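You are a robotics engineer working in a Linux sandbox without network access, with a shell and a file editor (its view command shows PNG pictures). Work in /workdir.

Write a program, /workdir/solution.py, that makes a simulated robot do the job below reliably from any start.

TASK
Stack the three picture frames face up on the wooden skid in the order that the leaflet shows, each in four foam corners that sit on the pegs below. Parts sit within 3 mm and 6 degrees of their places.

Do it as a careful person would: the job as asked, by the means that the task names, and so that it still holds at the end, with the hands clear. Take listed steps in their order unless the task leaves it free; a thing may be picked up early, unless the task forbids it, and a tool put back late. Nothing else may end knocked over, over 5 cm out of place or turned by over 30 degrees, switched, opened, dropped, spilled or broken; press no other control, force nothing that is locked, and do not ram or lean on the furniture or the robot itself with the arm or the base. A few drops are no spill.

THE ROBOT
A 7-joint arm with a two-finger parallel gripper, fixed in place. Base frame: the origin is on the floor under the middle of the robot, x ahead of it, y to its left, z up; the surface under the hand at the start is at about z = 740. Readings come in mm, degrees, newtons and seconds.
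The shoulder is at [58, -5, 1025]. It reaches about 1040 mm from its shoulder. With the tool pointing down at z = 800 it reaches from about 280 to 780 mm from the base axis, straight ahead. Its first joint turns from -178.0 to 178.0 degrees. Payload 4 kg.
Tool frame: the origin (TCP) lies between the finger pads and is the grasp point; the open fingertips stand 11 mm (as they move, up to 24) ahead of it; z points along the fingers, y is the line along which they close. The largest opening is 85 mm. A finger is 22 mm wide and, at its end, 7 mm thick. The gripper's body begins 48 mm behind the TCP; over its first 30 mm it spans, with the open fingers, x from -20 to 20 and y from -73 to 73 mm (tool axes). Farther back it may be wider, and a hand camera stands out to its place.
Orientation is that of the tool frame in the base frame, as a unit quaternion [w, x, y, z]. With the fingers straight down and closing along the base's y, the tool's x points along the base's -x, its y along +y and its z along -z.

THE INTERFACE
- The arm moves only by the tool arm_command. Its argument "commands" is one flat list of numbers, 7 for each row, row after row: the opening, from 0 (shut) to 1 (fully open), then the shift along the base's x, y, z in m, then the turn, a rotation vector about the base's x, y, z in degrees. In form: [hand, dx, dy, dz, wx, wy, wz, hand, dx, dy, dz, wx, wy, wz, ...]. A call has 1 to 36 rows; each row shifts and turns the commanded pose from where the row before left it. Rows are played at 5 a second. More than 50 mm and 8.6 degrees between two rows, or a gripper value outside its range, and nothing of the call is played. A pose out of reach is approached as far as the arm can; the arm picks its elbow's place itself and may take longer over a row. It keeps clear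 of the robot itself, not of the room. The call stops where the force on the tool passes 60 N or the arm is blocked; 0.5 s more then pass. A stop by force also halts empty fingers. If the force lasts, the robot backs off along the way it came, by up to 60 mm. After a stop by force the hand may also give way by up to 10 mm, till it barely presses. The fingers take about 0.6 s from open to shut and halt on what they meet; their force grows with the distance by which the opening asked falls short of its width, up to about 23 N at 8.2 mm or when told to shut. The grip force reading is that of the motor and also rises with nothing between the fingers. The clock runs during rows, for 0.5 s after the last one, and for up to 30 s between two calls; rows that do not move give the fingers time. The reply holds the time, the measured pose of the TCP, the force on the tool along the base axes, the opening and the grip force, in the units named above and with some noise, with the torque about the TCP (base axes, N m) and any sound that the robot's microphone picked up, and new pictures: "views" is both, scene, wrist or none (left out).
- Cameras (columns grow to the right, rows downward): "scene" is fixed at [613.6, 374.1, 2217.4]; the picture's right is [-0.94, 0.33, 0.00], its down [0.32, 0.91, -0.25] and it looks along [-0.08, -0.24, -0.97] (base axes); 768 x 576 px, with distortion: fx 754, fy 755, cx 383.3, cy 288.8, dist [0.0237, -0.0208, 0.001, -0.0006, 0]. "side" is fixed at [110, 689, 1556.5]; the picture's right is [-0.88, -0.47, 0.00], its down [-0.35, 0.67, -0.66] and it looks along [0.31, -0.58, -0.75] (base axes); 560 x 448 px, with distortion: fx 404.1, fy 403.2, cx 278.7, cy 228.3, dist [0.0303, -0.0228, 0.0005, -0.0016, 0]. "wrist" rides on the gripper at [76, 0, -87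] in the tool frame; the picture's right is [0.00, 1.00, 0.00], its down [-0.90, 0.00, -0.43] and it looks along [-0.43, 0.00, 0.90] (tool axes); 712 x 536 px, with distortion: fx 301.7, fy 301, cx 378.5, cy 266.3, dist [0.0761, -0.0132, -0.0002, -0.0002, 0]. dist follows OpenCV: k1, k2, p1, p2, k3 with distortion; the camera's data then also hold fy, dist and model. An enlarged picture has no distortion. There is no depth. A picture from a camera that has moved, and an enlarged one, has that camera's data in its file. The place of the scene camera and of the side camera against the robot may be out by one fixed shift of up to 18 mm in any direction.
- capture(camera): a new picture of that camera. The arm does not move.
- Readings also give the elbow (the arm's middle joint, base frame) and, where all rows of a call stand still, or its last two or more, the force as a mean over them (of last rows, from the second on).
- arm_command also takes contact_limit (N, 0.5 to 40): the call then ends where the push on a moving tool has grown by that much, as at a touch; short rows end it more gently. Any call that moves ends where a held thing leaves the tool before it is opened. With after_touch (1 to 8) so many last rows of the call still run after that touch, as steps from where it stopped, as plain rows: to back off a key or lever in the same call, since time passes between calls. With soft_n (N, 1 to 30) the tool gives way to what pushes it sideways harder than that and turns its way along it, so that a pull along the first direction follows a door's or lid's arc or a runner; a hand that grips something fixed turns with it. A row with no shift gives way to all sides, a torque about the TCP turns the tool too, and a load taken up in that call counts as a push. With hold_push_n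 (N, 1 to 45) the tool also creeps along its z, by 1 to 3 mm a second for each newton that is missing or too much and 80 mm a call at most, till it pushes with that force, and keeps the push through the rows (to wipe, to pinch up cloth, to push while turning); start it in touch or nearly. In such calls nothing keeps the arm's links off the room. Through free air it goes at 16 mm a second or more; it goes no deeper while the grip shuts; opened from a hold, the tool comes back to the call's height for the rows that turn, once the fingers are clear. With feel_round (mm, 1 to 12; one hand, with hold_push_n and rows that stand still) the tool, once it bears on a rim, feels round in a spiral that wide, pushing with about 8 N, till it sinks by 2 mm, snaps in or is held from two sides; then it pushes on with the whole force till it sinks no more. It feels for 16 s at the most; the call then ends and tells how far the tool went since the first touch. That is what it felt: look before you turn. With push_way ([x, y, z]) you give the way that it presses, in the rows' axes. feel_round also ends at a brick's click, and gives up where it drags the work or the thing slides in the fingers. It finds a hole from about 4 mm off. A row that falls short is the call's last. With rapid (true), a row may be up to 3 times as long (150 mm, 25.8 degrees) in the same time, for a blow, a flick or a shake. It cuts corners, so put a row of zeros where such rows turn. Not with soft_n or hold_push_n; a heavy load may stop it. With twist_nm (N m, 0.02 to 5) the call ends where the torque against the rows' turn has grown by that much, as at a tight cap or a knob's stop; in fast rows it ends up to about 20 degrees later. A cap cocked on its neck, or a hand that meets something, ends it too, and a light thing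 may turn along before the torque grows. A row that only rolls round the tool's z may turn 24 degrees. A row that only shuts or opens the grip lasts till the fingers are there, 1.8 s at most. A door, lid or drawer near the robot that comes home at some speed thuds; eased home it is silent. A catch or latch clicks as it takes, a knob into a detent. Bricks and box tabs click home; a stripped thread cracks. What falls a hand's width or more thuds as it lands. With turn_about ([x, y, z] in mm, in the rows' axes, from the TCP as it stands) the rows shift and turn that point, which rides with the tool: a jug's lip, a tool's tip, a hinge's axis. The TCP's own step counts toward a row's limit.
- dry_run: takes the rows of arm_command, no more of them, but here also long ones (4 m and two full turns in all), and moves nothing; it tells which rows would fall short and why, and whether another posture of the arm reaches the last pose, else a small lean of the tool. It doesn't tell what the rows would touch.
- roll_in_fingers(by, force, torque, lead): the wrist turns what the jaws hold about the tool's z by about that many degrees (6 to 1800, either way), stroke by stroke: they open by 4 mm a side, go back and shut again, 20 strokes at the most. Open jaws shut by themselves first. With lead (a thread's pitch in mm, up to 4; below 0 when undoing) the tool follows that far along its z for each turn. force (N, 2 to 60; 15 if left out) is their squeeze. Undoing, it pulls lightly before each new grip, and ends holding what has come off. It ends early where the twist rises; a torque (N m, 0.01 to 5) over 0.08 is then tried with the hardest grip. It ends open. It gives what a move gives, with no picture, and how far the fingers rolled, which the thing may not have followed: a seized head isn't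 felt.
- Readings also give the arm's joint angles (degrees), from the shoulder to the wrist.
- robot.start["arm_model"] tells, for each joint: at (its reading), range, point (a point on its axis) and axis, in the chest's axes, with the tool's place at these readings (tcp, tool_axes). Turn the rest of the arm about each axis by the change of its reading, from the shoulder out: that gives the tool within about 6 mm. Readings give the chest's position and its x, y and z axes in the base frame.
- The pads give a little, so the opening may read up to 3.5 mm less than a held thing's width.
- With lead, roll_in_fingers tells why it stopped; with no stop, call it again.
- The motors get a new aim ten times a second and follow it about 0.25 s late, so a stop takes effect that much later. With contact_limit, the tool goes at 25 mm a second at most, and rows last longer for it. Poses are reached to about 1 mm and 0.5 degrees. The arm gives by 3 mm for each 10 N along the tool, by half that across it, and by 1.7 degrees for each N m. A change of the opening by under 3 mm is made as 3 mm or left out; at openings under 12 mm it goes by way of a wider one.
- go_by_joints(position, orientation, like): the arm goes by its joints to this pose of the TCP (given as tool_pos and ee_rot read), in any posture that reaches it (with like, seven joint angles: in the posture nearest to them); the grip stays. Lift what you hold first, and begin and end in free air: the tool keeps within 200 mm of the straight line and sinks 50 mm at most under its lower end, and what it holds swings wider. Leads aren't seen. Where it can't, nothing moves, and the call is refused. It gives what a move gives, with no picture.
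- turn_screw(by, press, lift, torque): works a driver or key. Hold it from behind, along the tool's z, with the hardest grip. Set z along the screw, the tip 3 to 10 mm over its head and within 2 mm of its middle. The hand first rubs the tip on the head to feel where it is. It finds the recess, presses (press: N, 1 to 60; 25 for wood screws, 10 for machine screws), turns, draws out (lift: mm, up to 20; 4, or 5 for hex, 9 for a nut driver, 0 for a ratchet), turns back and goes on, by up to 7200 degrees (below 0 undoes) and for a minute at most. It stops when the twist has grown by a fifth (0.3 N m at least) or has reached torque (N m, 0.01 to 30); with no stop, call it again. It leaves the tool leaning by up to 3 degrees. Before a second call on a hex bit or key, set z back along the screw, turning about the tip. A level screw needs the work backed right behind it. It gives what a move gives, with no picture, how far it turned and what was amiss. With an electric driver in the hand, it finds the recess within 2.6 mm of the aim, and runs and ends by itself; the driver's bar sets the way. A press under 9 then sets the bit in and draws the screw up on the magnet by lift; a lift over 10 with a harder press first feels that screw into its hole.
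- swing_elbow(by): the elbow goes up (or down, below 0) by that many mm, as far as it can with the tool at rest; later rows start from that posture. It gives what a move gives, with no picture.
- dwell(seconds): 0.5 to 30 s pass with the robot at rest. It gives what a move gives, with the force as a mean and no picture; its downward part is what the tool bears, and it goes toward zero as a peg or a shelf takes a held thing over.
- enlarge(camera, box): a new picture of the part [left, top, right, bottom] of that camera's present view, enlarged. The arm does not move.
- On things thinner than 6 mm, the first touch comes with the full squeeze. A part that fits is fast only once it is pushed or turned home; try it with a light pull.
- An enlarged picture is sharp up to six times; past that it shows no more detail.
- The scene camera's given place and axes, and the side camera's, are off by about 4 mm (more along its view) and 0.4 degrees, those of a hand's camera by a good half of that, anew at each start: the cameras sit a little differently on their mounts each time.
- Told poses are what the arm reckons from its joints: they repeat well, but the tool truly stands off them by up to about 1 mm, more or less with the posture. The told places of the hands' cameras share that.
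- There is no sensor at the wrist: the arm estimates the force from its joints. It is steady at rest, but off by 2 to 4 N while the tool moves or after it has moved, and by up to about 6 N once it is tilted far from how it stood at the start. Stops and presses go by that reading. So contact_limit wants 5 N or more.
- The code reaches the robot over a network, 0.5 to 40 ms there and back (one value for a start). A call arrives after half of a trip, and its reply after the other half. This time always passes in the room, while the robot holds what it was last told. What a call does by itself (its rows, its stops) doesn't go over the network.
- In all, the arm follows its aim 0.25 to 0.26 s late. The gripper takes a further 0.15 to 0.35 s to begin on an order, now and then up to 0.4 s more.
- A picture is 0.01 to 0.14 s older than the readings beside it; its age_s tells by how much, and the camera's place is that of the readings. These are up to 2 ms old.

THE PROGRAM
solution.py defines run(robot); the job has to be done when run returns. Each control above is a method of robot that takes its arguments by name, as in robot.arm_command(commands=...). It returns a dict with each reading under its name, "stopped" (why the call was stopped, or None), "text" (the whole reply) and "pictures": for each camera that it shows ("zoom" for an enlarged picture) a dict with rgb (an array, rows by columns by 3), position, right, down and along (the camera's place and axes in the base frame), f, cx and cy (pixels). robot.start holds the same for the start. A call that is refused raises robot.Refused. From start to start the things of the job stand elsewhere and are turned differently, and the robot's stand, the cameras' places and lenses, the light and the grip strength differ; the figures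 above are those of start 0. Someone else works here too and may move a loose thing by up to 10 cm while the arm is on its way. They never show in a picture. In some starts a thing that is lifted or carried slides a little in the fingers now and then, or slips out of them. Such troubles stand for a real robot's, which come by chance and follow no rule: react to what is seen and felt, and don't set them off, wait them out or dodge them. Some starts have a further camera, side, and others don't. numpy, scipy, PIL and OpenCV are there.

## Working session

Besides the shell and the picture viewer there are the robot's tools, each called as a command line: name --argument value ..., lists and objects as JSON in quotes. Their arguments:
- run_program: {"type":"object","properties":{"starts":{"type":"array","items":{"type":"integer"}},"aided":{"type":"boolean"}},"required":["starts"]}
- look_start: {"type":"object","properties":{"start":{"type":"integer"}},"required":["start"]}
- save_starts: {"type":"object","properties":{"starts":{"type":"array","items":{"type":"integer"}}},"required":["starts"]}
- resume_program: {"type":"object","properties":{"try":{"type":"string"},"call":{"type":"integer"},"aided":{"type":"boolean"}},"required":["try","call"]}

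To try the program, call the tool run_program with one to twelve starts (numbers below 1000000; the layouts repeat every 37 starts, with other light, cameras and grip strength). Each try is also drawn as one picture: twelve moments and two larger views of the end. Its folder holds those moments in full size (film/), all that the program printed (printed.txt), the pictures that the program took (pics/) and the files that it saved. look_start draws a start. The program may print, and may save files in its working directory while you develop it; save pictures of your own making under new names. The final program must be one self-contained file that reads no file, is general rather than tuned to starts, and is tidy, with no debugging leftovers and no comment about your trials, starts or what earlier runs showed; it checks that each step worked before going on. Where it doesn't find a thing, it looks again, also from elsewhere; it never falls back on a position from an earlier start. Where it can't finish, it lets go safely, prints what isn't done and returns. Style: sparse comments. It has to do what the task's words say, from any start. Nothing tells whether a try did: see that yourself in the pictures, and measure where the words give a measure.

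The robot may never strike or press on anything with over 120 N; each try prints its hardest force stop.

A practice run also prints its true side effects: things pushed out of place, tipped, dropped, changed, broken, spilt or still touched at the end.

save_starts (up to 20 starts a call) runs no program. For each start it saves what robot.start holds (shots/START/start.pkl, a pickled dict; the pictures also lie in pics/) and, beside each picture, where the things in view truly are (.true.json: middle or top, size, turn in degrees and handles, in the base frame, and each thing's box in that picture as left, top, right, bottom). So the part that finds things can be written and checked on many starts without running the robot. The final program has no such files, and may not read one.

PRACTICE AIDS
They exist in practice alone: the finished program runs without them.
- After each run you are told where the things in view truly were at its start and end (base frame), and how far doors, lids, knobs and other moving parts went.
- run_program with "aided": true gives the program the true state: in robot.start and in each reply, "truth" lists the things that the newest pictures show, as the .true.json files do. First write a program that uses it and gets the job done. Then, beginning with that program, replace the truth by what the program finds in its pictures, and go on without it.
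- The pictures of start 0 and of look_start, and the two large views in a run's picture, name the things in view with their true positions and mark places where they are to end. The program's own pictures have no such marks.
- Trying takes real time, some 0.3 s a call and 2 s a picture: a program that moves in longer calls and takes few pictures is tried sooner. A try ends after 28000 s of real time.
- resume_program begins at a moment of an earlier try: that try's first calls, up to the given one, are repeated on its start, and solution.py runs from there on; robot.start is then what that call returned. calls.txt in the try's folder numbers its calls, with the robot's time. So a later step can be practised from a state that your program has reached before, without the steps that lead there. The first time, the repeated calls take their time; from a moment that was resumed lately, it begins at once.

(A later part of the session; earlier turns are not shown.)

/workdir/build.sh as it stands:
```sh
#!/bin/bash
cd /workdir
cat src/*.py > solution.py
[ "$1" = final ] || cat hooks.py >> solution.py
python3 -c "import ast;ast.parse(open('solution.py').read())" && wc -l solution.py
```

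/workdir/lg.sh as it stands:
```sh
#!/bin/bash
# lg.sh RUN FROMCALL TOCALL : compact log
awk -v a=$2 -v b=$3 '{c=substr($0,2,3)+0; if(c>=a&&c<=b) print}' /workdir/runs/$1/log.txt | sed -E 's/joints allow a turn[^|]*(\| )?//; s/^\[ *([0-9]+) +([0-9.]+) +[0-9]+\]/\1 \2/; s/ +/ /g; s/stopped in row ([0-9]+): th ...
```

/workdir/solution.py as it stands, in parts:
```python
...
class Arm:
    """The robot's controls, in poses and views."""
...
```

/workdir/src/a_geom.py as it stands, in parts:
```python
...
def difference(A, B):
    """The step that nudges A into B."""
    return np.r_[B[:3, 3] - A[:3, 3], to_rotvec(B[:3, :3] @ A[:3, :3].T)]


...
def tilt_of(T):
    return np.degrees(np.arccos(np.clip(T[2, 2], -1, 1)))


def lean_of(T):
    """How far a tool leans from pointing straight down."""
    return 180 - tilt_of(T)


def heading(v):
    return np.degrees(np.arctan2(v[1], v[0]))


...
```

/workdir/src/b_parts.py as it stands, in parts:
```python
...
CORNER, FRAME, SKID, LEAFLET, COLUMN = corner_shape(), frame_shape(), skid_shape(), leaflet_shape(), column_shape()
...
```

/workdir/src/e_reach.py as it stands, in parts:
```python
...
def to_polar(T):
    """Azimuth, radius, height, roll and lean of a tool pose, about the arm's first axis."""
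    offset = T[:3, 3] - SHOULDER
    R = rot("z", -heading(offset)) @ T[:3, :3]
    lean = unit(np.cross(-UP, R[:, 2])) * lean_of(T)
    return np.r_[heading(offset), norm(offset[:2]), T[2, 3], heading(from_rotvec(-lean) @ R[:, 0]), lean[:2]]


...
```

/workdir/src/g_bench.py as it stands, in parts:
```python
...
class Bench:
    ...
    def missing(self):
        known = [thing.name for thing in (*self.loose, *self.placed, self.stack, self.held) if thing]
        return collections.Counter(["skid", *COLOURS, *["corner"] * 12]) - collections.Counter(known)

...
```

```bash
cd /workdir && cat > hooks.py <<'EOF'


# ================================================================ DEV HOOKS
import time, pickle, traceback, sys, os, re
np.set_printoptions(suppress=True, precision=1, linewidth=200)
_log = None
_S = {"n": 0, "arm": None, "calls": 0, "t0": time.time(), "clock": 0, "aided": False, "count": collections.Counter()}
def L(*a):
    global _log
    if _log is None: _log = open("log.txt", "w")
    print(f"[{_S['calls']:3d} {_S['clock']:6.1f} {time.process_time():5.0f}]", *a, file=_log, flush=True)
def ps(T): return f"{T[:3,3]} yaw {heading(T[:,0]):.1f} tilt {tilt_of(T):.1f}"
class _Robot:
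    def __init__(s, r): s.r = r; s.start = r.start; s.Refused = r.Refused
    def __getattr__(s, name):
        f = getattr(s.r, name)
        def call(**k):
            try: out = f(**k)
            except s.r.Refused as e:
                L("REFUSED", name, e); raise
            _S["calls"] += 1; _S["clock"] = out.get("clock", _S["clock"]); _S["truth"] = out.get("truth")
            if name not in ("capture", "enlarge"):
                extra = [l for l in out["text"].split("\n") if l and not any(l.startswith(x) for x in ("clock", "tool_pos", "ee_rot", "contact_f", "wrist_t", "opening", "grip_f", "joint a", "elbow", "chest", "mean f", "truth"))]
                L("  .", name[:5], len(k.get("commands", [])) // 7, np.array(out["tool_pos"]), "F", out["contact_force"], "op", out["opening"], np.array(out["joint angles"]).round().astype(int), " | ".join(extra)[:170])
            return out
        return call
_view_of = Arm.view_of
def view_of(s, picture):
    v = _view_of(s, picture); _S["n"] += 1; v.n = _S["n"]
    pic = {k: x for k, x in picture.items() if k != "rgb"}
    pic["png"] = cv2.imencode(".jpg", v.rgb, [cv2.IMWRITE_JPEG_QUALITY, 97, cv2.IMWRITE_JPEG_SAMPLING_FACTOR, cv2.IMWRITE_JPEG_SAMPLING_FACTOR_444])[1]
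    j = _S.get("job")
    st = dict(loose=[(t.name, t.T) for t in j.loose], placed=[(t.name, t.T) for t in j.placed], stack=j.stack and j.stack.T, leaflet=j.leaflet and j.leaflet.T, held=j.held and j.held.name, in_hand=j.in_hand, width=j.grasp and j.grasp.width, ground=j.ground)
    pickle.dump(dict(pic=pic, camera=v.camera, tool=s.tool, opening=s.opening, mount=s.mount, state=st, call=_S["calls"], truth=_S.get("truth")), open(f"v{v.n:03d}.pkl", "wb"))
    return v
Arm.view_of = view_of
_refine = refine
def refine(view, shape, T, *a, **k):
    F = _refine(view, shape, T, *a, **k)
    who = sys._getframe(1).f_code.co_name
    if who not in ("<listcomp>", "<genexpr>", "fits_near"):
        L("   fit", who, "v", view.n, f"sup {F.support:.2f} share {F.share:.2f}", ps(F.T), "d", difference(T, F.T))
    return F
_fits_near = fits_near
def fits_near(view, shape, guesses, *a, **k):
    Fs = _fits_near(view, shape, guesses, *a, **k); F = Fs[0]
    L("   best", sys._getframe(1).f_code.co_name, "v", view.n, "C" if shape is CORNER else "F", f"sup {F.support:.2f} share {F.share:.2f}", ps(F.T))
    return Fs
_fit_mount = fit_mount
def fit_mount(views, tools, mount, skid):
    r = _fit_mount(views, tools, mount, skid); L("   mount", np.round(difference(mount, r[0]), 2).tolist(), ps(r[1]), round(r[2], 2)); return r
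def _show(x):
    if isinstance(x, Thing): return f"<{x.name} {ps(x.T)}>"
    if isinstance(x, Plan): return f"<plan w{x.grasp.width} o{x.grasp.opening} c{x.grasp.cost:.1f} lean {lean_of(x.tool):.0f} roll {to_polar(x.tool)[3]:.0f} slot {None if x.slot is None else x.slot[:3,3]}>"
    if isinstance(x, np.ndarray): return ps(x) if x.shape == (4, 4) else str(x)
    if isinstance(x, (list, tuple)): return "[" + ", ".join(_show(y) for y in x[:3]) + "]"
    if isinstance(x, View): return f"v{x.n}"
    return str(x)
def _wrap(cls, name):
    f = getattr(cls, name)
    def g(s, *a, **k):
        L(">", name, *[_show(x) for x in a]); _S["count"][name] += 1
        if _S["aided"] and "inject" in globals(): inject(s, name, _S["count"][name], *a)
        before = list(s.loose)
        try: r = f(s, *a, **k)
        except Trouble as e:
            L("! TROUBLE in", name, e); raise
        if r is not None: L("<", name, _show(r))
        if name == "scan":
            if s.missing() or before != s.loose: L("  missing", dict(s.missing()), "GONE" if any(t not in s.loose for t in before) else "", *[_show(t) for t in before if t not in s.loose], "NEW" if any(t not in before for t in s.loose) else "", *[_show(t) for t in s.loose if t not in before])
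        return r
    setattr(cls, name, g)
for _n in "survey scan calibrate read_leaflet choose take put set_down press_home let_go inspect find_stack follow_stack take_stock check_stack look_around loosen stand_down".split():
    if hasattr(Job, _n): _wrap(Job, _n)
_init = Job.__init__
def init(s, *a):
    _init(s, *a); _S["job"] = s
Job.__init__ = init
_print = print
def print(*a, **k):
    if "file" not in k: L("PRINT", *a)
    _print(*a, **k)
_run = run
def run(robot):
    _S["aided"] = "truth" in robot.start; L(os.getcwd(), "aided", _S["aided"])
    _S["key"] = np.round(robot.start["tool_pos"], 1).tolist(); L("key", _S["key"])
    try: _run(_Robot(robot))
    except Exception:
        print(traceback.format_exc()[-1500:])
    print("calls", _S["calls"], "clock", _S["clock"], "cpu", round(time.process_time()), "real", round(time.time() - _S["t0"]))
EOF
./build.sh; nproc; free -g; df -h /workdir | tail -1
```

```text
1657 solution.py
2
               total        used        free      shared  buff/cache   available
Mem:               3           0           3           0           0           3
Swap:              0           0           0
/dev/vda        252G  2.0G   80G   3% /
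```

run_program --starts '[1,2,3,4,5,6]'

```text
start 1: the program ran to its end; ended at 569 s after 367 calls; force stops 0; side effects: none; picture: runs/008_start1/film.png
truly, at the start (base frame, mm): wooden skid middle [421.0, 366.0, 757.0], turned -47.0 degrees; foam stacking corner middle [740.0, 98.0, 759.0], turned -141.0 degrees; foam stacking corner middle [569.0, 76.0, 765.0], turned 60.0 degrees; foam stacking corner middle [650.0, 26.0, 762.0], turned -57.0 degrees; foam stacking corner middle [680.0, 153.0, 765.0], turned 139.0 degrees; black picture frame middle [198.0, 457.0, 754.0], turned 42.0 degrees; foam stacking corner middle [268.0, 306.0, 759.0], turned 119.0 degrees; foam stacking corner middle [578.0, 161.0, 765.0], turned -43.0 degrees; foam stacking corner middle [635.0, 218.0, 765.0], turned -46.0 degrees; foam stacking corner middle [647.0, 334.0, 765.0], turned 26.0 degrees; red picture frame middle [275.0, 630.0, 754.0], turned -48.0 degrees; foam stacking corner middle [459.0, 84.0, 763.0], turned 109.0 degrees; foam stacking corner middle [342.0, 240.0, 759.0], turned -78.0 degrees; foam stacking corner middle [507.0, 515.0, 759.0], turned -142.0 degrees; foam stacking corner middle [799.0, 184.0, 763.0], turned -95.0 degrees; gold picture frame middle [78.0, 579.0, 754.0], turned 32.0 degrees
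truly, at the end (base frame, mm): wooden skid middle [421.0, 367.0, 757.0], turned -47.0 degrees; foam stacking corner middle [333.0, 384.0, 848.0], turned -46.0 degrees; foam stacking corner middle [433.0, 279.0, 817.0], turned 44.0 degrees; foam stacking corner middle [411.0, 455.0, 848.0], turned -137.0 degrees; foam stacking corner middle [508.0, 351.0, 848.0], turned 133.0 degrees; black picture frame middle [421.0, 368.0, 789.0], turned 133.0 degrees; foam stacking corner middle [410.0, 455.0, 786.0], turned -136.0 degrees; foam stacking corner middle [508.0, 350.0, 817.0], turned 134.0 degrees; foam stacking corner middle [410.0, 455.0, 817.0], turned -137.0 degrees; foam stacking corner middle [433.0, 279.0, 786.0], turned 45.0 degrees; red picture frame middle [421.0, 368.0, 820.0], turned -47.0 degrees; foam stacking corner middle [334.0, 384.0, 817.0], turned -45.0 degrees; foam stacking corner middle [508.0, 350.0, 786.0], turned 134.0 degrees; foam stacking corner middle [334.0, 384.0, 786.0], turned -46.0 degrees; foam stacking corner middle [433.0, 280.0, 848.0], turned 44.0 degrees; gold picture frame middle [422.0, 368.0, 851.0], turned 133.0 degrees
Setback: the corner is not where it was.
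Done: the three frames are stacked.
calls 367 clock 566.7 cpu 45 real 762

start 2: the program ran to its end; ended at 610 s after 387 calls; force stops 0; side effects: none; picture: runs/008_start2/film.png
truly, at the start (base frame, mm): wooden skid middle [450.0, -37.0, 757.0], turned -87.0 degrees; foam stacking corner middle [391.0, -215.0, 765.0], turned -49.0 degrees; foam stacking corner middle [309.0, -87.0, 759.0], turned -141.0 degrees; foam stacking corner middle [593.0, 7.0, 759.0], turned -87.0 degrees; foam stacking corner middle [697.0, -486.0, 759.0], turned -38.0 degrees; black picture frame middle [377.0, 185.0, 754.0], turned -5.0 degrees; foam stacking corner middle [293.0, -292.0, 764.0], turned -121.0 degrees; foam stacking corner middle [423.0, -295.0, 765.0], turned -88.0 degrees; foam stacking corner middle [513.0, -297.0, 765.0], turned -64.0 degrees; foam stacking corner middle [523.0, -201.0, 765.0], turned 55.0 degrees; red picture frame middle [555.0, 246.0, 754.0], turned -95.0 degrees; foam stacking corner middle [326.0, -406.0, 765.0], turned -142.0 degrees; foam stacking corner middle [732.0, -341.0, 759.0], turned -177.0 degrees; foam stacking corner middle [595.0, -216.0, 765.0], turned -1.0 degrees; foam stacking corner middle [430.0, -465.0, 759.0], turned -15.0 degrees; gold picture frame middle [375.0, 407.0, 754.0], turned 66.0 degrees
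truly, at the end (base frame, mm): wooden skid middle [451.0, -37.0, 757.0], turned -87.0 degrees; foam stacking corner middle [403.0, -111.0, 786.0], turned 2.0 degrees; foam stacking corner middle [507.0, -106.0, 786.0], turned 93.0 degrees; foam stacking corner middle [499.0, 37.0, 786.0], turned -177.0 degrees; foam stacking corner middle [402.0, -110.0, 848.0], turned 2.0 degrees; black picture frame middle [451.0, -37.0, 789.0], turned -87.0 degrees; foam stacking corner middle [402.0, -110.0, 817.0], turned 3.0 degrees; foam stacking corner middle [500.0, 38.0, 817.0], turned -177.0 degrees; foam stacking corner middle [396.0, 32.0, 817.0], turned -87.0 degrees; foam stacking corner middle [396.0, 32.0, 786.0], turned -87.0 degrees; red picture frame middle [452.0, -36.0, 820.0], turned -87.0 degrees; foam stacking corner middle [507.0, -107.0, 848.0], turned 93.0 degrees; foam stacking corner middle [501.0, 38.0, 848.0], turned -177.0 degrees; foam stacking corner middle [507.0, -106.0, 817.0], turned 93.0 degrees; foam stacking corner middle [396.0, 33.0, 848.0], turned -87.0 degrees; gold picture frame middle [452.0, -37.0, 851.0], turned 93.0 degrees
Setback: the corner slipped out of the fingers.
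Setback: the gold frame slipped out of the fingers.
Done: the three frames are stacked.
calls 387 clock 607.3 cpu 57 real 756

start 3: the program ran to its end; ended at 1162 s after 582 calls; force stops 0; side effects: fr corner9 broken; picture: runs/008_start3/film.png
truly, at the start (base frame, mm): wooden skid middle [433.0, 264.0, 757.0], turned -147.0 degrees; foam stacking corner middle [501.0, 55.0, 765.0], turned -133.0 degrees; foam stacking corner middle [557.0, 112.0, 765.0], turned 137.0 degrees; foam stacking corner middle [647.0, -123.0, 762.0], turned 94.0 degrees; foam stacking corner middle [643.0, 206.0, 765.0], turned -130.0 degrees; black picture frame middle [257.0, 375.0, 754.0], turned 44.0 degrees; foam stacking corner middle [586.0, -11.0, 765.0], turned -138.0 degrees; foam stacking corner middle [614.0, 55.0, 765.0], turned -43.0 degrees; foam stacking corner middle [670.0, 112.0, 765.0], turned -46.0 degrees; foam stacking corner middle [786.0, -67.0, 759.0], turned 32.0 degrees; red picture frame middle [299.0, 581.0, 754.0], turned -41.0 degrees; foam stacking corner middle [847.0, 4.0, 759.0], turned -68.0 degrees; foam stacking corner middle [741.0, 158.0, 765.0], turned 81.0 degrees; foam stacking corner middle [735.0, 6.0, 765.0], turned -135.0 degrees; foam stacking corner middle [911.0, 261.0, 759.0], turned 89.0 degrees; gold picture frame middle [59.0, 507.0, 753.0], turned 154.0 degrees
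truly, at the end (base frame, mm): wooden skid middle [433.0, 264.0, 757.0], turned -147.0 degrees; foam stacking corner middle [522.0, 260.0, 786.0], turned 123.0 degrees; foam stacking corner middle [402.0, 181.0, 786.0], turned 33.0 degrees; foam stacking corner middle [581.0, 140.0, 765.0], turned 30.0 degrees; foam stacking corner middle [462.0, 350.0, 791.0], turned -133.0 degrees; black picture frame middle [433.0, 262.0, 793.0], turned 33.0 degrees; foam stacking corner middle [573.0, 364.0, 759.0], turned -157.0 degrees; foam stacking corner middle [344.0, 267.0, 786.0], turned -57.0 degrees; foam stacking corner middle [455.0, 138.0, 759.0], turned 51.0 degrees; foam stacking corner middle [356.0, 439.0, 765.0], turned 120.0 degrees; red picture frame middle [528.0, 242.0, 781.0], turned -120.0 degrees; foam stacking corner middle [327.0, 348.0, 757.0], turned -51.0 degrees; foam stacking corner middle [462.0, 342.0, 825.0], turned -118.0 degrees; foam stacking corner middle [343.0, 265.0, 824.0], turned -62.0 degrees; foam stacking corner middle [911.0, 261.0, 759.0], turned 89.0 degrees; gold picture frame middle [59.0, 507.0, 753.0], turned 154.0 degrees
Setback: the corner is not where it was.
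Setback: no corner can be taken.
Setback: no corner can be taken.
Setback: no corner can be taken.
Setback: no corner can be taken.
Setback: the red frame is not where it was.
Setback: the skid cannot be found.
Setback: the skid cannot be found.
Setback: the skid cannot be found.
Setback: the skid cannot be found.
Setback: the skid cannot be found.
Setback: the skid cannot be found.
Not done: there were too many setbacks. Not in place: 1 x red frame, 1 x gold frame, 6 x corner
calls 579 clock 1162.2 cpu 492 real 1517

start 4: the program ran to its end; ended at 518 s after 340 calls; force stops 0; side effects: none; picture: runs/008_start4/film.png
truly, at the start (base frame, mm): wooden skid middle [535.0, 37.0, 757.0], turned 2.0 degrees; foam stacking corner middle [367.0, -162.0, 765.0], turned -168.0 degrees; foam stacking corner middle [477.0, -89.0, 765.0], turned -87.0 degrees; foam stacking corner middle [347.0, 12.0, 759.0], turned 116.0 degrees; foam stacking corner middle [565.0, 192.0, 763.0], turned -17.0 degrees; black picture frame middle [403.0, 265.0, 754.0], turned -163.0 degrees; foam stacking corner middle [630.0, -334.0, 763.0], turned -103.0 degrees; foam stacking corner middle [473.0, -195.0, 765.0], turned -88.0 degrees; foam stacking corner middle [543.0, -188.0, 765.0], turned 101.0 degrees; foam stacking corner middle [805.0, -246.0, 759.0], turned 29.0 degrees; red picture frame middle [626.0, 419.0, 754.0], turned -19.0 degrees; foam stacking corner middle [474.0, -308.0, 765.0], turned -69.0 degrees; foam stacking corner middle [504.0, -450.0, 759.0], turned 167.0 degrees; foam stacking corner middle [553.0, -275.0, 765.0], turned 93.0 degrees; foam stacking corner middle [645.0, -236.0, 765.0], turned 48.0 degrees; gold picture frame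 middle [362.0, 464.0, 753.0], turned -92.0 degrees
truly, at the end (base frame, mm): wooden skid middle [535.0, 37.0, 757.0], turned 2.0 degrees; foam stacking corner middle [610.0, -13.0, 817.0], turned 92.0 degrees; foam stacking corner middle [466.0, -17.0, 786.0], turned 1.0 degrees; foam stacking corner middle [605.0, 92.0, 786.0], turned -178.0 degrees; foam stacking corner middle [609.0, -13.0, 786.0], turned 92.0 degrees; black picture frame middle [536.0, 37.0, 789.0], turned -178.0 degrees; foam stacking corner middle [610.0, -14.0, 848.0], turned 92.0 degrees; foam stacking corner middle [466.0, -17.0, 817.0], turned 1.0 degrees; foam stacking corner middle [462.0, 86.0, 786.0], turned -88.0 degrees; foam stacking corner middle [606.0, 92.0, 848.0], turned -177.0 degrees; red picture frame middle [536.0, 38.0, 820.0], turned 2.0 degrees; foam stacking corner middle [466.0, -17.0, 848.0], turned 1.0 degrees; foam stacking corner middle [462.0, 87.0, 848.0], turned -88.0 degrees; foam stacking corner middle [462.0, 87.0, 817.0], turned -87.0 degrees; foam stacking corner middle [605.0, 92.0, 817.0], turned -178.0 degrees; gold picture frame middle [536.0, 38.0, 851.0], turned -178.0 degrees
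Done: the three frames are stacked.
calls 340 clock 515.4 cpu 45 real 684

start 5: the program ran to its end; ended at 1648 s after 1318 calls; force stops 0; side effects: fr corner1 broken; picture: runs/008_start5/film.png
truly, at the start (base frame, mm): wooden skid middle [340.0, 358.0, 757.0], turned -48.0 degrees; foam stacking corner middle [540.0, 343.0, 765.0], turned 37.0 degrees; foam stacking corner middle [196.0, 273.0, 759.0], turned 56.0 degrees; foam stacking corner middle [495.0, 256.0, 765.0], turned -61.0 degrees; foam stacking corner middle [782.0, 313.0, 759.0], turned -140.0 degrees; black picture frame middle [105.0, 438.0, 754.0], turned 138.0 degrees; foam stacking corner middle [401.0, 112.0, 765.0], turned -102.0 degrees; foam stacking corner middle [508.0, 161.0, 765.0], turned -43.0 degrees; foam stacking corner middle [564.0, 218.0, 765.0], turned -46.0 degrees; foam stacking corner middle [444.0, 460.0, 759.0], turned -35.0 degrees; red picture frame middle [182.0, 701.0, 754.0], turned -39.0 degrees; foam stacking corner middle [682.0, 70.0, 759.0], turned -6.0 degrees; foam stacking corner middle [605.0, 292.0, 765.0], turned 161.0 degrees; foam stacking corner middle [597.0, 10.0, 759.0], turned 82.0 degrees; foam stacking corner middle [494.0, 50.0, 765.0], turned 41.0 degrees; gold picture frame middle [13.0, 612.0, 754.0], turned -38.0 degrees
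truly, at the end (base frame, mm): wooden skid middle [338.0, 356.0, 757.0], turned -49.0 degrees; foam stacking corner middle [650.0, 296.0, 781.0], turned -133.0 degrees; foam stacking corner middle [329.0, 445.0, 786.0], turned -138.0 degrees; foam stacking corner middle [165.0, 482.0, 765.0], turned -30.0 degrees; foam stacking corner middle [782.0, 313.0, 759.0], turned -140.0 degrees; black picture frame middle [664.0, 207.0, 754.0], turned 135.0 degrees; foam stacking corner middle [402.0, 113.0, 765.0], turned -102.0 degrees; foam stacking corner middle [509.0, 162.0, 765.0], turned -43.0 degrees; foam stacking corner middle [289.0, 558.0, 765.0], turned -135.0 degrees; foam stacking corner middle [424.0, 336.0, 786.0], turned 131.0 degrees; red picture frame middle [182.0, 701.0, 754.0], turned -39.0 degrees; foam stacking corner middle [682.0, 70.0, 759.0], turned -6.0 degrees; foam stacking corner middle [565.0, 280.0, 765.0], turned 134.0 degrees; foam stacking corner middle [597.0, 10.0, 759.0], turned 82.0 degrees; foam stacking corner middle [495.0, 51.0, 765.0], turned 41.0 degrees; gold picture frame middle [13.0, 612.0, 754.0], turned -38.0 degrees
Setback: the corner does not go into its place.
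Setback: the corner does not go into its place.
Setback: the corner is not where it was.
Setback: the corner is not where it was.
Setback: the corner does not go into its place.
Setback: the corner is not where it was.
Setback: the corner is not where it was.
Setback: the corner does not sit in its place.
Setback: the corner does not go into its place.
Setback: the corner does not go into its place.
Setback: the corner does not go into its place.
Setback: the corner does not go into its place.
Setback: the corner does not go into its place.
Setback: the corner does not go into its place.
Setback: the corner does not go into its place.
Setback: the corner does not go into its place.
Setback: the corner does not go into its place.
Setback: the corner does not go into its place.
Not done: there were too many setbacks. Not in place: 1 x black frame, 1 x red frame, 1 x gold frame, 11 x corner
calls 1318 clock 1648.0 cpu 188 real 2163

start 6: the program ran to its end; ended at 531 s after 357 calls; force stops 0; side effects: none; picture: runs/008_start6/film.png
truly, at the start (base frame, mm): wooden skid middle [387.0, 338.0, 757.0], turned -45.0 degrees; foam stacking corner middle [516.0, -31.0, 764.0], turned -99.0 degrees; foam stacking corner middle [620.0, 279.0, 765.0], turned -50.0 degrees; foam stacking corner middle [504.0, 428.0, 759.0], turned 137.0 degrees; foam stacking corner middle [582.0, 367.0, 762.0], turned -148.0 degrees; black picture frame middle [143.0, 475.0, 754.0], turned 120.0 degrees; foam stacking corner middle [276.0, 223.0, 759.0], turned 71.0 degrees; foam stacking corner middle [543.0, 126.0, 765.0], turned -43.0 degrees; foam stacking corner middle [585.0, 187.0, 765.0], turned 120.0 degrees; foam stacking corner middle [744.0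, -10.0, 759.0], turned -146.0 degrees; red picture frame middle [223.0, 666.0, 754.0], turned -70.0 degrees; foam stacking corner middle [800.0, 104.0, 759.0], turned -76.0 degrees; foam stacking corner middle [577.0, 55.0, 765.0], turned 106.0 degrees; foam stacking corner middle [684.0, 61.0, 762.0], turned -76.0 degrees; foam stacking corner middle [690.0, 242.0, 765.0], turned -79.0 degrees; gold picture frame middle [-5.0, 571.0, 752.0], turned -133.0 degrees
truly, at the end (base frame, mm): wooden skid middle [388.0, 338.0, 757.0], turned -45.0 degrees; foam stacking corner middle [476.0, 323.0, 848.0], turned 134.0 degrees; foam stacking corner middle [401.0, 250.0, 786.0], turned 45.0 degrees; foam stacking corner middle [476.0, 323.0, 786.0], turned 135.0 degrees; foam stacking corner middle [300.0, 352.0, 786.0], turned -46.0 degrees; black picture frame middle [388.0, 338.0, 789.0], turned 134.0 degrees; foam stacking corner middle [374.0, 426.0, 786.0], turned -135.0 degrees; foam stacking corner middle [375.0, 426.0, 817.0], turned -135.0 degrees; foam stacking corner middle [476.0, 323.0, 817.0], turned 135.0 degrees; foam stacking corner middle [401.0, 250.0, 848.0], turned 45.0 degrees; red picture frame middle [388.0, 338.0, 820.0], turned -45.0 degrees; foam stacking corner middle [300.0, 352.0, 848.0], turned -46.0 degrees; foam stacking corner middle [401.0, 250.0, 817.0], turned 44.0 degrees; foam stacking corner middle [375.0, 426.0, 848.0], turned -135.0 degrees; foam stacking corner middle [301.0, 352.0, 817.0], turned -46.0 degrees; gold picture frame middle [388.0, 337.0, 851.0], turned -46.0 degrees
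Done: the three frames are stacked.
calls 357 clock 528.5 cpu 52 real 657
```

```bash
cd /workdir && head -3 runs/008_start3/log.txt; grep -nE "TROUBLE|PRINT|> put|> take |> press|< press|set_down|loosen|GONE" runs/008_start3/log.txt | cut -c1-190 | head -90
```

```text
[  0    0.0     1] /workdir/runs/008_start3 aided False
[  0    0.0     1] key [461.6, -91.8, 1062.6]
[  1    0.9     1]   . arm_c 2 [ 461.4  -91.9 1070.3] F [0.0, -1.8, -0.6] op 85.2 [  11   15   32   87   -8   81 -158] joints allow a turn about the tool's z of: [20.0, -350.0]
67:[ 48   70.0    21] > take <corner [555.6 111.3 745.8] yaw 136.5 tilt 0.3> <plan w48.0 o64.0 c0.0 lean 0 roll 33 slot [-71.8 -51.8   0. ]>
72:[ 52   79.0    21] > put [-71.8 -51.8   0. ] yaw 0.0 tilt 0.0
77:[ 55   82.9    21] > press_home [400.2 180.6 767.4] yaw 33.5 tilt 0.1
84:[ 61   90.3    21] < press_home True
96:[ 68   99.1    22] > take <corner [499.   54.6 745.3] yaw -132.6 tilt 0.1> <plan w48.0 o64.0 c0.0 lean 0 roll 39 slot [ 71.8 -51.8   0. ]>
101:[ 72  108.2    22] > put [ 71.8 -51.8   0. ] yaw 90.0 tilt 0.0
106:[ 75  112.3    22] > press_home [520.8 259.5 767.3] yaw 123.3 tilt 0.2
111:[ 79  118.0    23] < press_home True
123:[ 86  124.8    24] > take <corner [641.9 206.6 746. ] yaw -129.5 tilt 0.4> <plan w48.0 o64.0 c0.0 lean 0 roll -60 slot [71.8 51.8  0. ]>
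128:[ 90  133.4    24] > put [71.8 51.8  0. ] yaw 180.0 tilt 0.0
133:[ 93  136.6    24] > press_home [463.3 346.2 767.2] yaw -146.7 tilt 0.2
139:[ 98  143.0    24] < press_home False
145:[102  145.4    24] > press_home [463.4 346.4 767.2] yaw -146.7 tilt 0.1
152:[108  153.2    24] < press_home True
164:[115  161.1    25] > take <corner [612.5  55.2 745.6] yaw -43.3 tilt 0.3> <plan w48.0 o64.0 c0.0 lean 0 roll -50 slot [-71.8  51.8   0. ]>
169:[119  170.0    25] > put [-71.8  51.8   0. ] yaw -90.0 tilt 0.0
174:[122  174.1    25] > press_home [343.7 267.5 767. ] yaw -56.7 tilt 0.2
179:[126  179.8    25] < press_home True
193:[134  190.7    28] > take <black [255.4 375.3 746.1] yaw 44.1 tilt 0.1> <plan w22.0 o42.0 c0.0 lean 0 roll -24 slot [ 0.  0. 14.]>
198:[138  200.2    28] > put [ 0.  0. 14.] yaw 0.0 tilt 0.0
202:[140  202.7    28] > press_home [431.6 263.6 781.1] yaw 33.4 tilt 0.1
207:[144  208.8    28] < press_home True
220:[152  218.3    29] > take <corner [669.1 111.1 745.8] yaw -46.3 tilt 0.2> <plan w48.0 o64.0 c0.0 lean 0 roll 34 slot [-71.8 -51.8  31. ]>
225:[156  226.8    29] > put [-71.8 -51.8  31. ] yaw 0.0 tilt 0.0
230:[159  229.9    29] > press_home [400.9 180.5 798.8] yaw 33.5 tilt 0.1
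235:[163  235.6    29] < press_home True
247:[170  242.4    30] > take <corner [585.3 -11.4 745.4] yaw -138.6 tilt 0.2> <plan w48.0 o64.0 c0.0 lean 0 roll 131 slot [ 71.8 -51.8  31. ]>
252:[174  251.5    30] > put [ 71.8 -51.8  31. ] yaw 90.0 tilt 0.0
257:[177  255.4    30] > press_home [519.7 259.7 798.4] yaw 122.8 tilt 0.0
264:[183  262.9    30] < press_home True
276:[190  270.4    31] > take <corner [739.3 158.3 745.5] yaw 81.3 tilt 0.2> <plan w48.0 o64.0 c0.0 lean 0 roll -21 slot [71.8 51.8 31. ]>
281:[194  278.8    31] > put [71.8 51.8 31. ] yaw 180.0 tilt 0.0
287:[198  286.2    32] > press_home [463.4 346.4 797.8] yaw -146.9 tilt 0.0
293:[203  292.8    32] < press_home True
305:[210  301.2    33] > take <corner [733.9   4.9 745.7] yaw -135.1 tilt 0.0> <plan w48.0 o64.0 c0.0 lean 0 roll 44 slot [-71.8  51.8  31. ]>
310:[214  309.6    33] > put [-71.8  51.8  31. ] yaw -90.0 tilt 0.0
315:[217  314.7    33] > press_home [343.3 267.3 798.6] yaw -56.6 tilt 0.2
320:[221  320.4    33] < press_home True
334:[229  330.9    36] > take <red [298.6 581.1 746.3] yaw 138.5 tilt 0.2> <plan w22.0 o42.0 c0.0 lean 0 roll 69 slot [ 0.  0. 45.]>
339:[233  340.5    36] > put [ 0.  0. 45.] yaw 0.0 tilt 0.0
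343:[235  344.9    36] > press_home [431.6 264.2 812.4] yaw 33.3 tilt 0.1
350:[241  352.8    36] < press_home True
365:[250  363.9    37] > take <corner [ 644.8 -122.6  743. ] yaw 93.6 tilt 5.6> <plan w48.0 o64.0 c0.0 lean 4 roll 107 slot [-71.8 -51.8  62. ]>
370:[254  372.6    37] > put [-71.8 -51.8  62. ] yaw 0.0 tilt 0.0
375:[257  376.9    37] > press_home [401.2 181.1 829.8] yaw 33.6 tilt 0.1
380:[261  382.6    37] < press_home True
392:[268  392.7    38] > take <corner [784.6 -67.7 740. ] yaw 31.8 tilt 0.2> <plan w48.0 o64.0 c0.0 lean 5 roll 38 slot [ 71.8 -51.8  62. ]>
397:[272  401.4    38] > put [ 71.8 -51.8  62. ] yaw 90.0 tilt 0.0
402:[275  404.9    38] > press_home [521.  260.  829.4] yaw 123.5 tilt 0.2
407:[279  411.0    39] < press_home True
419:[286  419.6    40] > take <corner [845.8   3.3 740.2] yaw -67.6 tilt 0.4> <plan w48.0 o64.0 c0.0 lean 10 roll 23 slot [71.8 51.8 62. ]>
424:[290  428.2    40] > put [71.8 51.8 62. ] yaw 180.0 tilt 0.0
429:[293  433.5    40] > press_home [463.6 348.1 829. ] yaw -146.6 tilt 0.2
434:[297  439.6    40] < press_home True
449:[307  456.0    42] PRINT Setback: the corner is not where it was.
484:[319  480.2    48] ! TROUBLE in choose no corner can be taken
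485:[319  480.2    48] PRINT Setback: no corner can be taken.
523:[331  496.5    56] ! TROUBLE in choose no corner can be taken
524:[331  496.5    56] PRINT Setback: no corner can be taken.
559:[342  510.9    64] ! TROUBLE in choose no corner can be taken
560:[342  510.9    64] PRINT Setback: no corner can be taken.
595:[353  525.9    72] > loosen 13
609:[357  529.9    75] ! TROUBLE in choose no corner can be taken
610:[357  529.9    75] PRINT Setback: no corner can be taken.
688:[385  590.9   116] > loosen 8
709:[395  600.7   120] > take <corner [401.6 180.4 827.8] yaw 34.3 tilt 0.8> <plan w48.0 o64.0 c0.0 lean 1 roll 98 slot None>
714:[399  610.0   120] > set_down
728:[408  621.5   122] > take <corner [521.1 260.4 828.8] yaw 123.6 tilt 0.2> <plan w48.0 o64.0 c0.0 lean 0 roll 96 slot None>
733:[412  630.4   122] > set_down
748:[422  645.9   124] PRINT Setback: the red frame is not where it was.
912:[508  985.7   397]   missing {'red': 1} GONE <gold [ 57.6 509.6 741.8] yaw 154.0 tilt 1.8> NEW <gold [ 57.3 507.  744.4] yaw -26.2 tilt 3.3>
962:[533 1093.9   465] ! TROUBLE in find_stack the skid cannot be found
963:[533 1093.9   465] ! TROUBLE in check_stack the skid cannot be found
964:[533 1093.9   465] ! TROUBLE in take_stock the skid cannot be found
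965:[533 1093.9   465] PRINT Setback: the skid cannot be found.
984:[542 1107.0   471] ! TROUBLE in find_stack the skid cannot be found
985:[542 1107.0   471] ! TROUBLE in check_stack the skid cannot be found
986:[542 1107.0   471] ! TROUBLE in take_stock the skid cannot be found
987:[542 1107.0   471] PRINT Setback: the skid cannot be found.
1006:[551 1120.3   476] ! TROUBLE in find_stack the skid cannot be found
1007:[551 1120.3   476] ! TROUBLE in check_stack the skid cannot be found
1008:[551 1120.3   476] ! TROUBLE in take_stock the skid cannot be found
1009:[551 1120.3   476] PRINT Setback: the skid cannot be found.
1028:[560 1133.5   481] ! TROUBLE in find_stack the skid cannot be found
1029:[560 1133.5   481] ! TROUBLE in check_stack the skid cannot be found
1030:[560 1133.5   481] ! TROUBLE in take_stock the skid cannot be found
1031:[560 1133.5   481] PRINT Setback: the skid cannot be found.
1050:[569 1146.7   487] ! TROUBLE in find_stack the skid cannot be found
1051:[569 1146.7   487] ! TROUBLE in check_stack the skid cannot be found
1052:[569 1146.7   487] ! TROUBLE in take_stock the skid cannot be found
```

View /workdir/runs/008_start3/film.png

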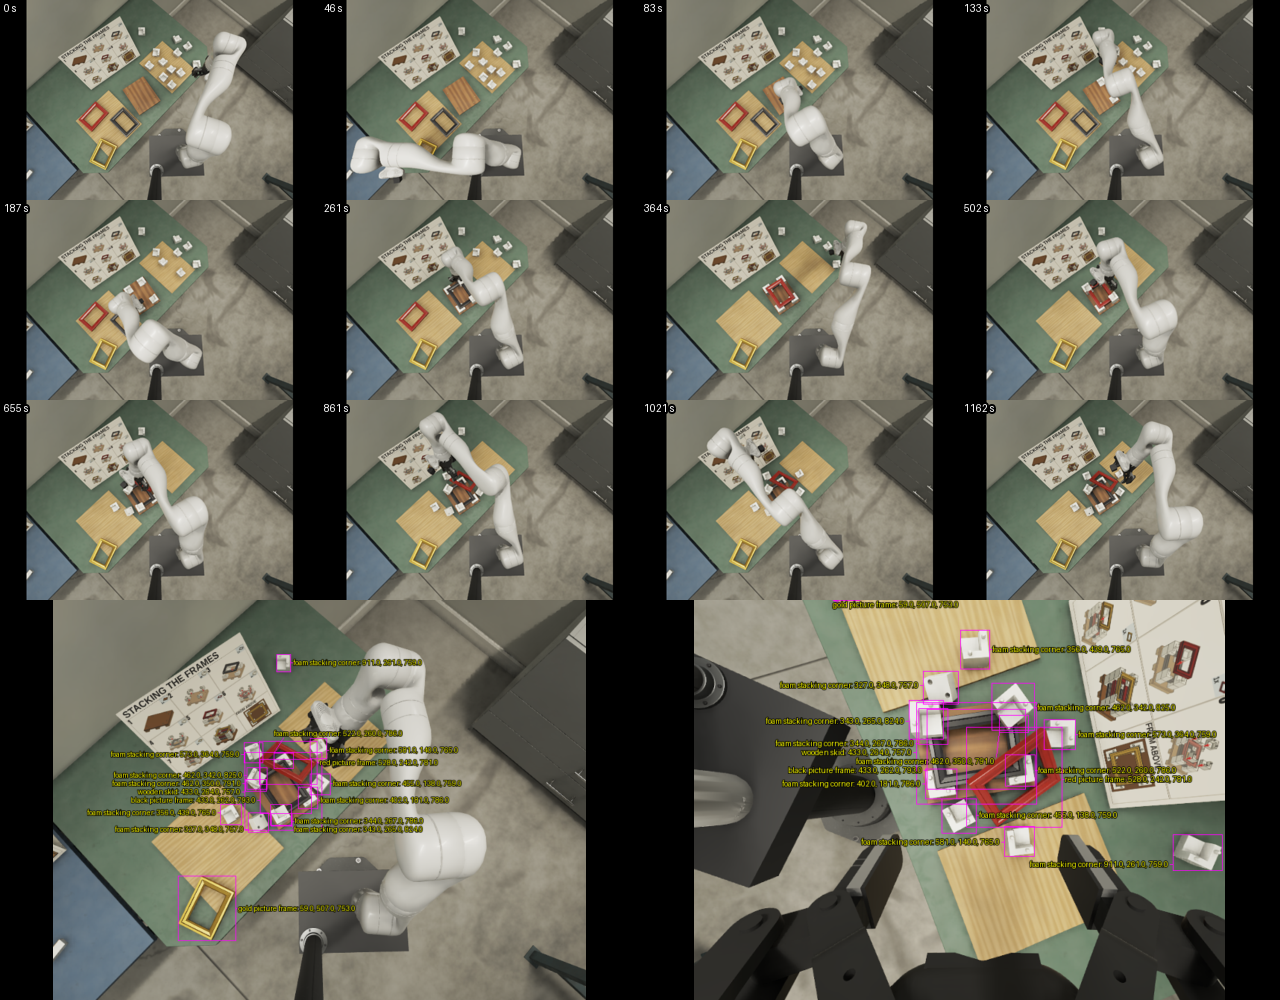

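```bash
cd /workdir && ./lg.sh 008_start3 300 332 | head -90
```

```text
300 444.1 . a 2 [430.3 397.8 911.3] F [-0.3, -0.8, -0.8] op 64.8 [ 75 45 44 76 -21 71 -90] 
301 444.1 fit put v 110 sup 0.78 share 0.45 [463.5 348.1 828.8] yaw -146.9 tilt 0.3 d [-0.1 -0. -0.2 0.1 -0.4 -0.3]
301 444.1 > choose corner [[-71.8 51.8 62. ] yaw -90.0 tilt 0.0]
301 444.1 < choose [<corner [ 455.1 -281.6 741.8] yaw 134.2 tilt 6.0>, <plan w48.0 o64.0 c0.0 lean 1 roll -102 slot [-71.8 51.8 62. ]>, [[-71.8 51.8 62. ] yaw -90.0 tilt 0.0]]
302 450.6 . a 28 [ 462.9 -275.1 841.8] F [0.6, -0.6, 1.1] op 64.8 [ -4 46 52 96 -42 60 -65] 
303 451.7 . a 3 [ 463.2 -274.9 882.6] F [-0.4, -0.4, 0.1] op 64.8 [ -2 43 55 94 -39 65 -67] 
304 454.9 . go_by 0 [ 463.6 -275.4 883. ] F [0.2, -0.9, -1.5] op 64.8 [-35 34 0 92 -2 54 -99] 
305 456.0 . a 3 [ 462.5 -273.6 841. ] F [0.8, -0.3, 0.9] op 64.8 [-35 37 1 95 -2 48 -99] 
305 456.0 > scan
307 456.0 best locate v 112 C sup 0.23 share 0.66 [ 467.7 -279.3 748.1] yaw 111.9 tilt 5.3
307 456.0 PRINT Setback: the corner is not where it was.
307 456.0 > take_stock
308 458.0 . a 3 [ 462.4 -274.1 901.5] F [0.6, 0.2, 1.1] op 64.8 [-34 32 2 91 -2 57 -99] 
308 458.0 > look_around [ 462.5 -273.6 841. ]
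308 458.0 > survey
308 458.0 > check_stack
308 458.0 > find_stack
309 465.8 . a 36 [ 487.5 182.2 1023.2] F [1.0, -0.9, -1.1] op 64.8 [-19 39 -68 80 27 82 59] 
310 467.1 . a 4 [ 468.9 216.6 1033.6] F [1.0, -0.2, 0.2] op 64.8 [-16 41 -73 79 29 84 72] 
311 468.2 . a 3 [ 468.5 216.4 1098.7] F [1.0, -1.6, -0.3] op 64.8 [-14 38 -73 69 26 94 74] 
312 472.1 . go_by 0 [ 468. 216.7 1099.1] F [-1.0, 0.9, -1.4] op 64.8 [ 20 22 -2 70 -9 90 103] 
313 473.4 . a 4 [ 469.2 215.4 1032.6] F [0.3, 0.1, 1.0] op 64.8 [ 19 23 -3 80 -9 79 105] 
314 473.4 > follow_stack v113
314 473.4 < follow_stack False
315 476.5 . a 3 [ 429.1 187.4 1036.8] F [1.5, -0.9, 0.1] op 64.8 [ 14 10 -4 100 -14 63 115] 
316 476.5 > follow_stack v114
316 476.5 < follow_stack False
317 480.2 . a 6 [ 415.6 262.5 1054.1] F [1.3, -1.6, 0.2] op 64.8 [33 16 -9 87 9 73 93] 
318 480.2 > follow_stack v115
318 480.2 < follow_stack True
319 480.2 fit check_stack v 116 sup 0.36 share 0.16 [399.8 180.4 768. ] yaw 33.3 tilt 0.7 d [ 0.4 -0.8 -0.1 -0.3 0. -0.1]
319 480.2 fit check_stack v 116 sup 0.38 share 0.11 [520.8 260.4 767.1] yaw 122.0 tilt 0.5 d [ 1.6 0.1 0.1 0. -0.7 -1.4]
319 480.2 fit check_stack v 116 sup 0.67 share 0.23 [463.2 347.4 767.1] yaw -147.7 tilt 1.5 d [ 1.1 0.7 0.1 -1.2 -0.8 -1.1]
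319 480.2 fit check_stack v 116 sup 0.77 share 0.17 [341.5 267.2 768.1] yaw -56.4 tilt 1.9 d [-0.8 -0.4 0. 1.3 1.3 0.1]
319 480.2 fit check_stack v 116 sup 0.50 share 0.22 [430.7 263.9 782.2] yaw 33.6 tilt 0.6 d [-0.1 -0.1 0.6 0.8 -0.4 0.1]
319 480.2 fit check_stack v 116 sup 0.59 share 0.21 [399.7 181.4 798.7] yaw 32.7 tilt 0.5 d [ 0.1 0.1 -0.4 0. 0.1 -0.8]
319 480.2 fit check_stack v 116 sup 0.59 share 0.19 [521. 260. 797.3] yaw 124.4 tilt 0.1 d [ 1.5 -0.4 -0.7 0.2 -0.2 1. ]
319 480.2 fit check_stack v 116 sup 0.59 share 0.29 [462.3 347.5 798.2] yaw -149.1 tilt 1.8 d [-0.1 0.6 0.2 -1.5 0.1 -2.5]
319 480.2 fit check_stack v 116 sup 0.76 share 0.39 [342.8 266.9 797.1] yaw -56.4 tilt 2.2 d [ 0.2 -0.9 -2. -1.9 -0.8 0.2]
319 480.2 fit check_stack v 116 sup 0.69 share 0.65 [431.4 264.4 813. ] yaw 33.4 tilt 1.0 d [ 0.3 0.2 0.4 0.2 0.7 -0. ]
319 480.2 fit check_stack v 116 sup 0.72 share 0.72 [400.4 181. 829.4] yaw 33.4 tilt 0.6 d [ 0.5 -0.5 -0.7 0.6 0.2 -0. ]
319 480.2 fit check_stack v 116 sup 0.66 share 0.73 [520.2 260.5 829.4] yaw 123.6 tilt 0.2 d [ 0.6 -0.1 0.3 0.2 -0.5 0.1]
319 480.2 fit check_stack v 116 sup 0.45 share 0.72 [461.4 346.4 829.5] yaw -146.7 tilt 1.1 d [-1.1 -0.6 0.5 -0.5 0.5 -0.1]
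319 480.2 < check_stack True
319 480.2 > choose corner [[-71.8 51.8 62. ] yaw -90.0 tilt 0.0]
319 480.2 ! TROUBLE in choose no corner can be taken
319 480.2 PRINT Setback: no corner can be taken.
319 480.2 > take_stock
320 484.3 . a 4 [ 415.7 262.2 1054.2] F [1.4, -1.6, 0.0] op 85.2 [33 16 -9 87 9 73 93] 
321 485.4 . a 3 [ 415.5 262.1 1114.2] F [-0.1, -1.0, 1.0] op 85.2 [ 33 15 -10 78 8 84 95] 
321 485.4 > look_around [ 415.6 262.5 1054.1]
322 487.1 . a 6 [ 453.7 213.8 1010. ] F [0.1, -0.4, 1.4] op 85.2 [ 18 23 -5 86 -8 74 106] 
322 487.1 > scan
323 487.1 > inspect <<run_path>.Shape object at 0x7f8b4a389550> [896. 265.1 763. ] 26 [743.0] False
324 487.1 best inspect v 118 C sup 0.66 share 0.31 [895.4 259. 767.6] yaw 90.5 tilt 89.3
324 487.1 < inspect True
324 487.1 missing {} NEW <corner [895.4 259. 767.6] yaw 90.5 tilt 89.3>
324 487.1 > survey
324 487.1 > check_stack
324 487.1 > find_stack
325 489.9 . a 2 [ 467.7 215.6 1033.7] F [0.1, -0.8, 0.1] op 85.2 [ 18 23 -5 80 -8 79 105] 
326 489.9 > follow_stack v119
326 489.9 < follow_stack False
327 492.9 . a 3 [ 427.7 187.1 1036. ] F [1.7, 1.3, 0.5] op 85.2 [ 12 9 -6 100 -13 63 114] 
328 492.9 > follow_stack v120
328 492.9 < follow_stack False
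329 496.5 . a 6 [ 415.2 261.5 1055.3] F [0.6, -0.9, 0.3] op 85.2 [ 32 16 -11 87 9 74 93] 
330 496.5 > follow_stack v121
330 496.5 < follow_stack True
331 496.5 fit check_stack v 122 sup 0.40 share 0.15 [399.7 180.6 768.4] yaw 33.1 tilt 0.8 d [ 0.5 -0.7 0. -0.4 -0.2 -0.3]
331 496.5 fit check_stack v 122 sup 0.40 share 0.11 [520.8 260.8 767.2] yaw 122.3 tilt 0.5 d [ 1.7 0.5 0.2 -0. -0.8 -1.1]
331 496.5 fit check_stack v 122 sup 0.70 share 0.22 [463.2 347.6 767.1] yaw -147.7 tilt 1.4 d [ 1.2 0.8 0.1 -1. -0.8 -1.1]
331 496.5 fit check_stack v 122 sup 0.78 share 0.16 [341.4 267.3 768.4] yaw -56.4 tilt 1.7 d [-0.8 -0.5 0. 1.2 1.1 0.2]
331 496.5 fit check_stack v 122 sup 0.49 share 0.22 [430.5 263.7 781.4] yaw 33.5 tilt 0.6 d [-0.2 -0.4 -0.3 0.2 0.2 0.1]
331 496.5 fit check_stack v 122 sup 0.58 share 0.25 [399.4 181.6 799.1] yaw 33.0 tilt 1.2 d [-0. 0.1 -0.3 0.8 0.7 -0.4]
331 496.5 fit check_stack v 122 sup 0.59 share 0.19 [520.8 260.2 797.3] yaw 124.4 tilt 0.0 d [ 1.5 -0.3 -0.7 0.4 -0.4 1. ]
331 496.5 fit check_stack v 122 sup 0.62 share 0.30 [462.3 347.7 798.1] yaw -148.9 tilt 1.9 d [ 0.1 0.6 0.1 -1.5 0.1 -2.3]
331 496.5 fit check_stack v 122 sup 0.75 share 0.39 [342.2 267.3 797.5] yaw -56.4 tilt 1.8 d [-0.2 -0.6 -1.8 -1.4 0. 0.2]
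331 496.5 fit check_stack v 122 sup 0.69 share 0.65 [431.3 264.5 813. ] yaw 33.4 tilt 1.0 d [0.3 0.2 0.3 0.2 0.6 0. ]
331 496.5 fit check_stack v 122 sup 0.73 share 0.72 [400.3 181. 829.3] yaw 33.4 tilt 0.7 d [ 0.6 -0.6 -1.1 0.6 0.1 -0. ]
331 496.5 fit check_stack v 122 sup 0.66 share 0.73 [520.1 260.7 829.4] yaw 123.6 tilt 0.1 d [ 0.5 -0. 0.3 0.3 -0.5 0.2]
331 496.5 fit check_stack v 122 sup 0.45 share 0.72 [461.4 346.6 829.5] yaw -146.7 tilt 1.0 d [-1.1 -0.6 0.5 -0.4 0.3 -0.1]
331 496.5 < check_stack True
331 496.5 > choose corner [[-71.8 51.8 62. ] yaw -90.0 tilt 0.0]
331 496.5 ! TROUBLE in choose no corner can be taken
331 496.5 PRINT Setback: no corner can be taken.
331 496.5 > take_stock
332 499.9 . a 3 [ 415.1 261.1 1115.4] F [0.2, -0.6, 0.4] op 85.2 [ 32 15 -12 77 8 84 94] 
332 499.9 > look_around [ 415.2 261.5 1055.3]
```

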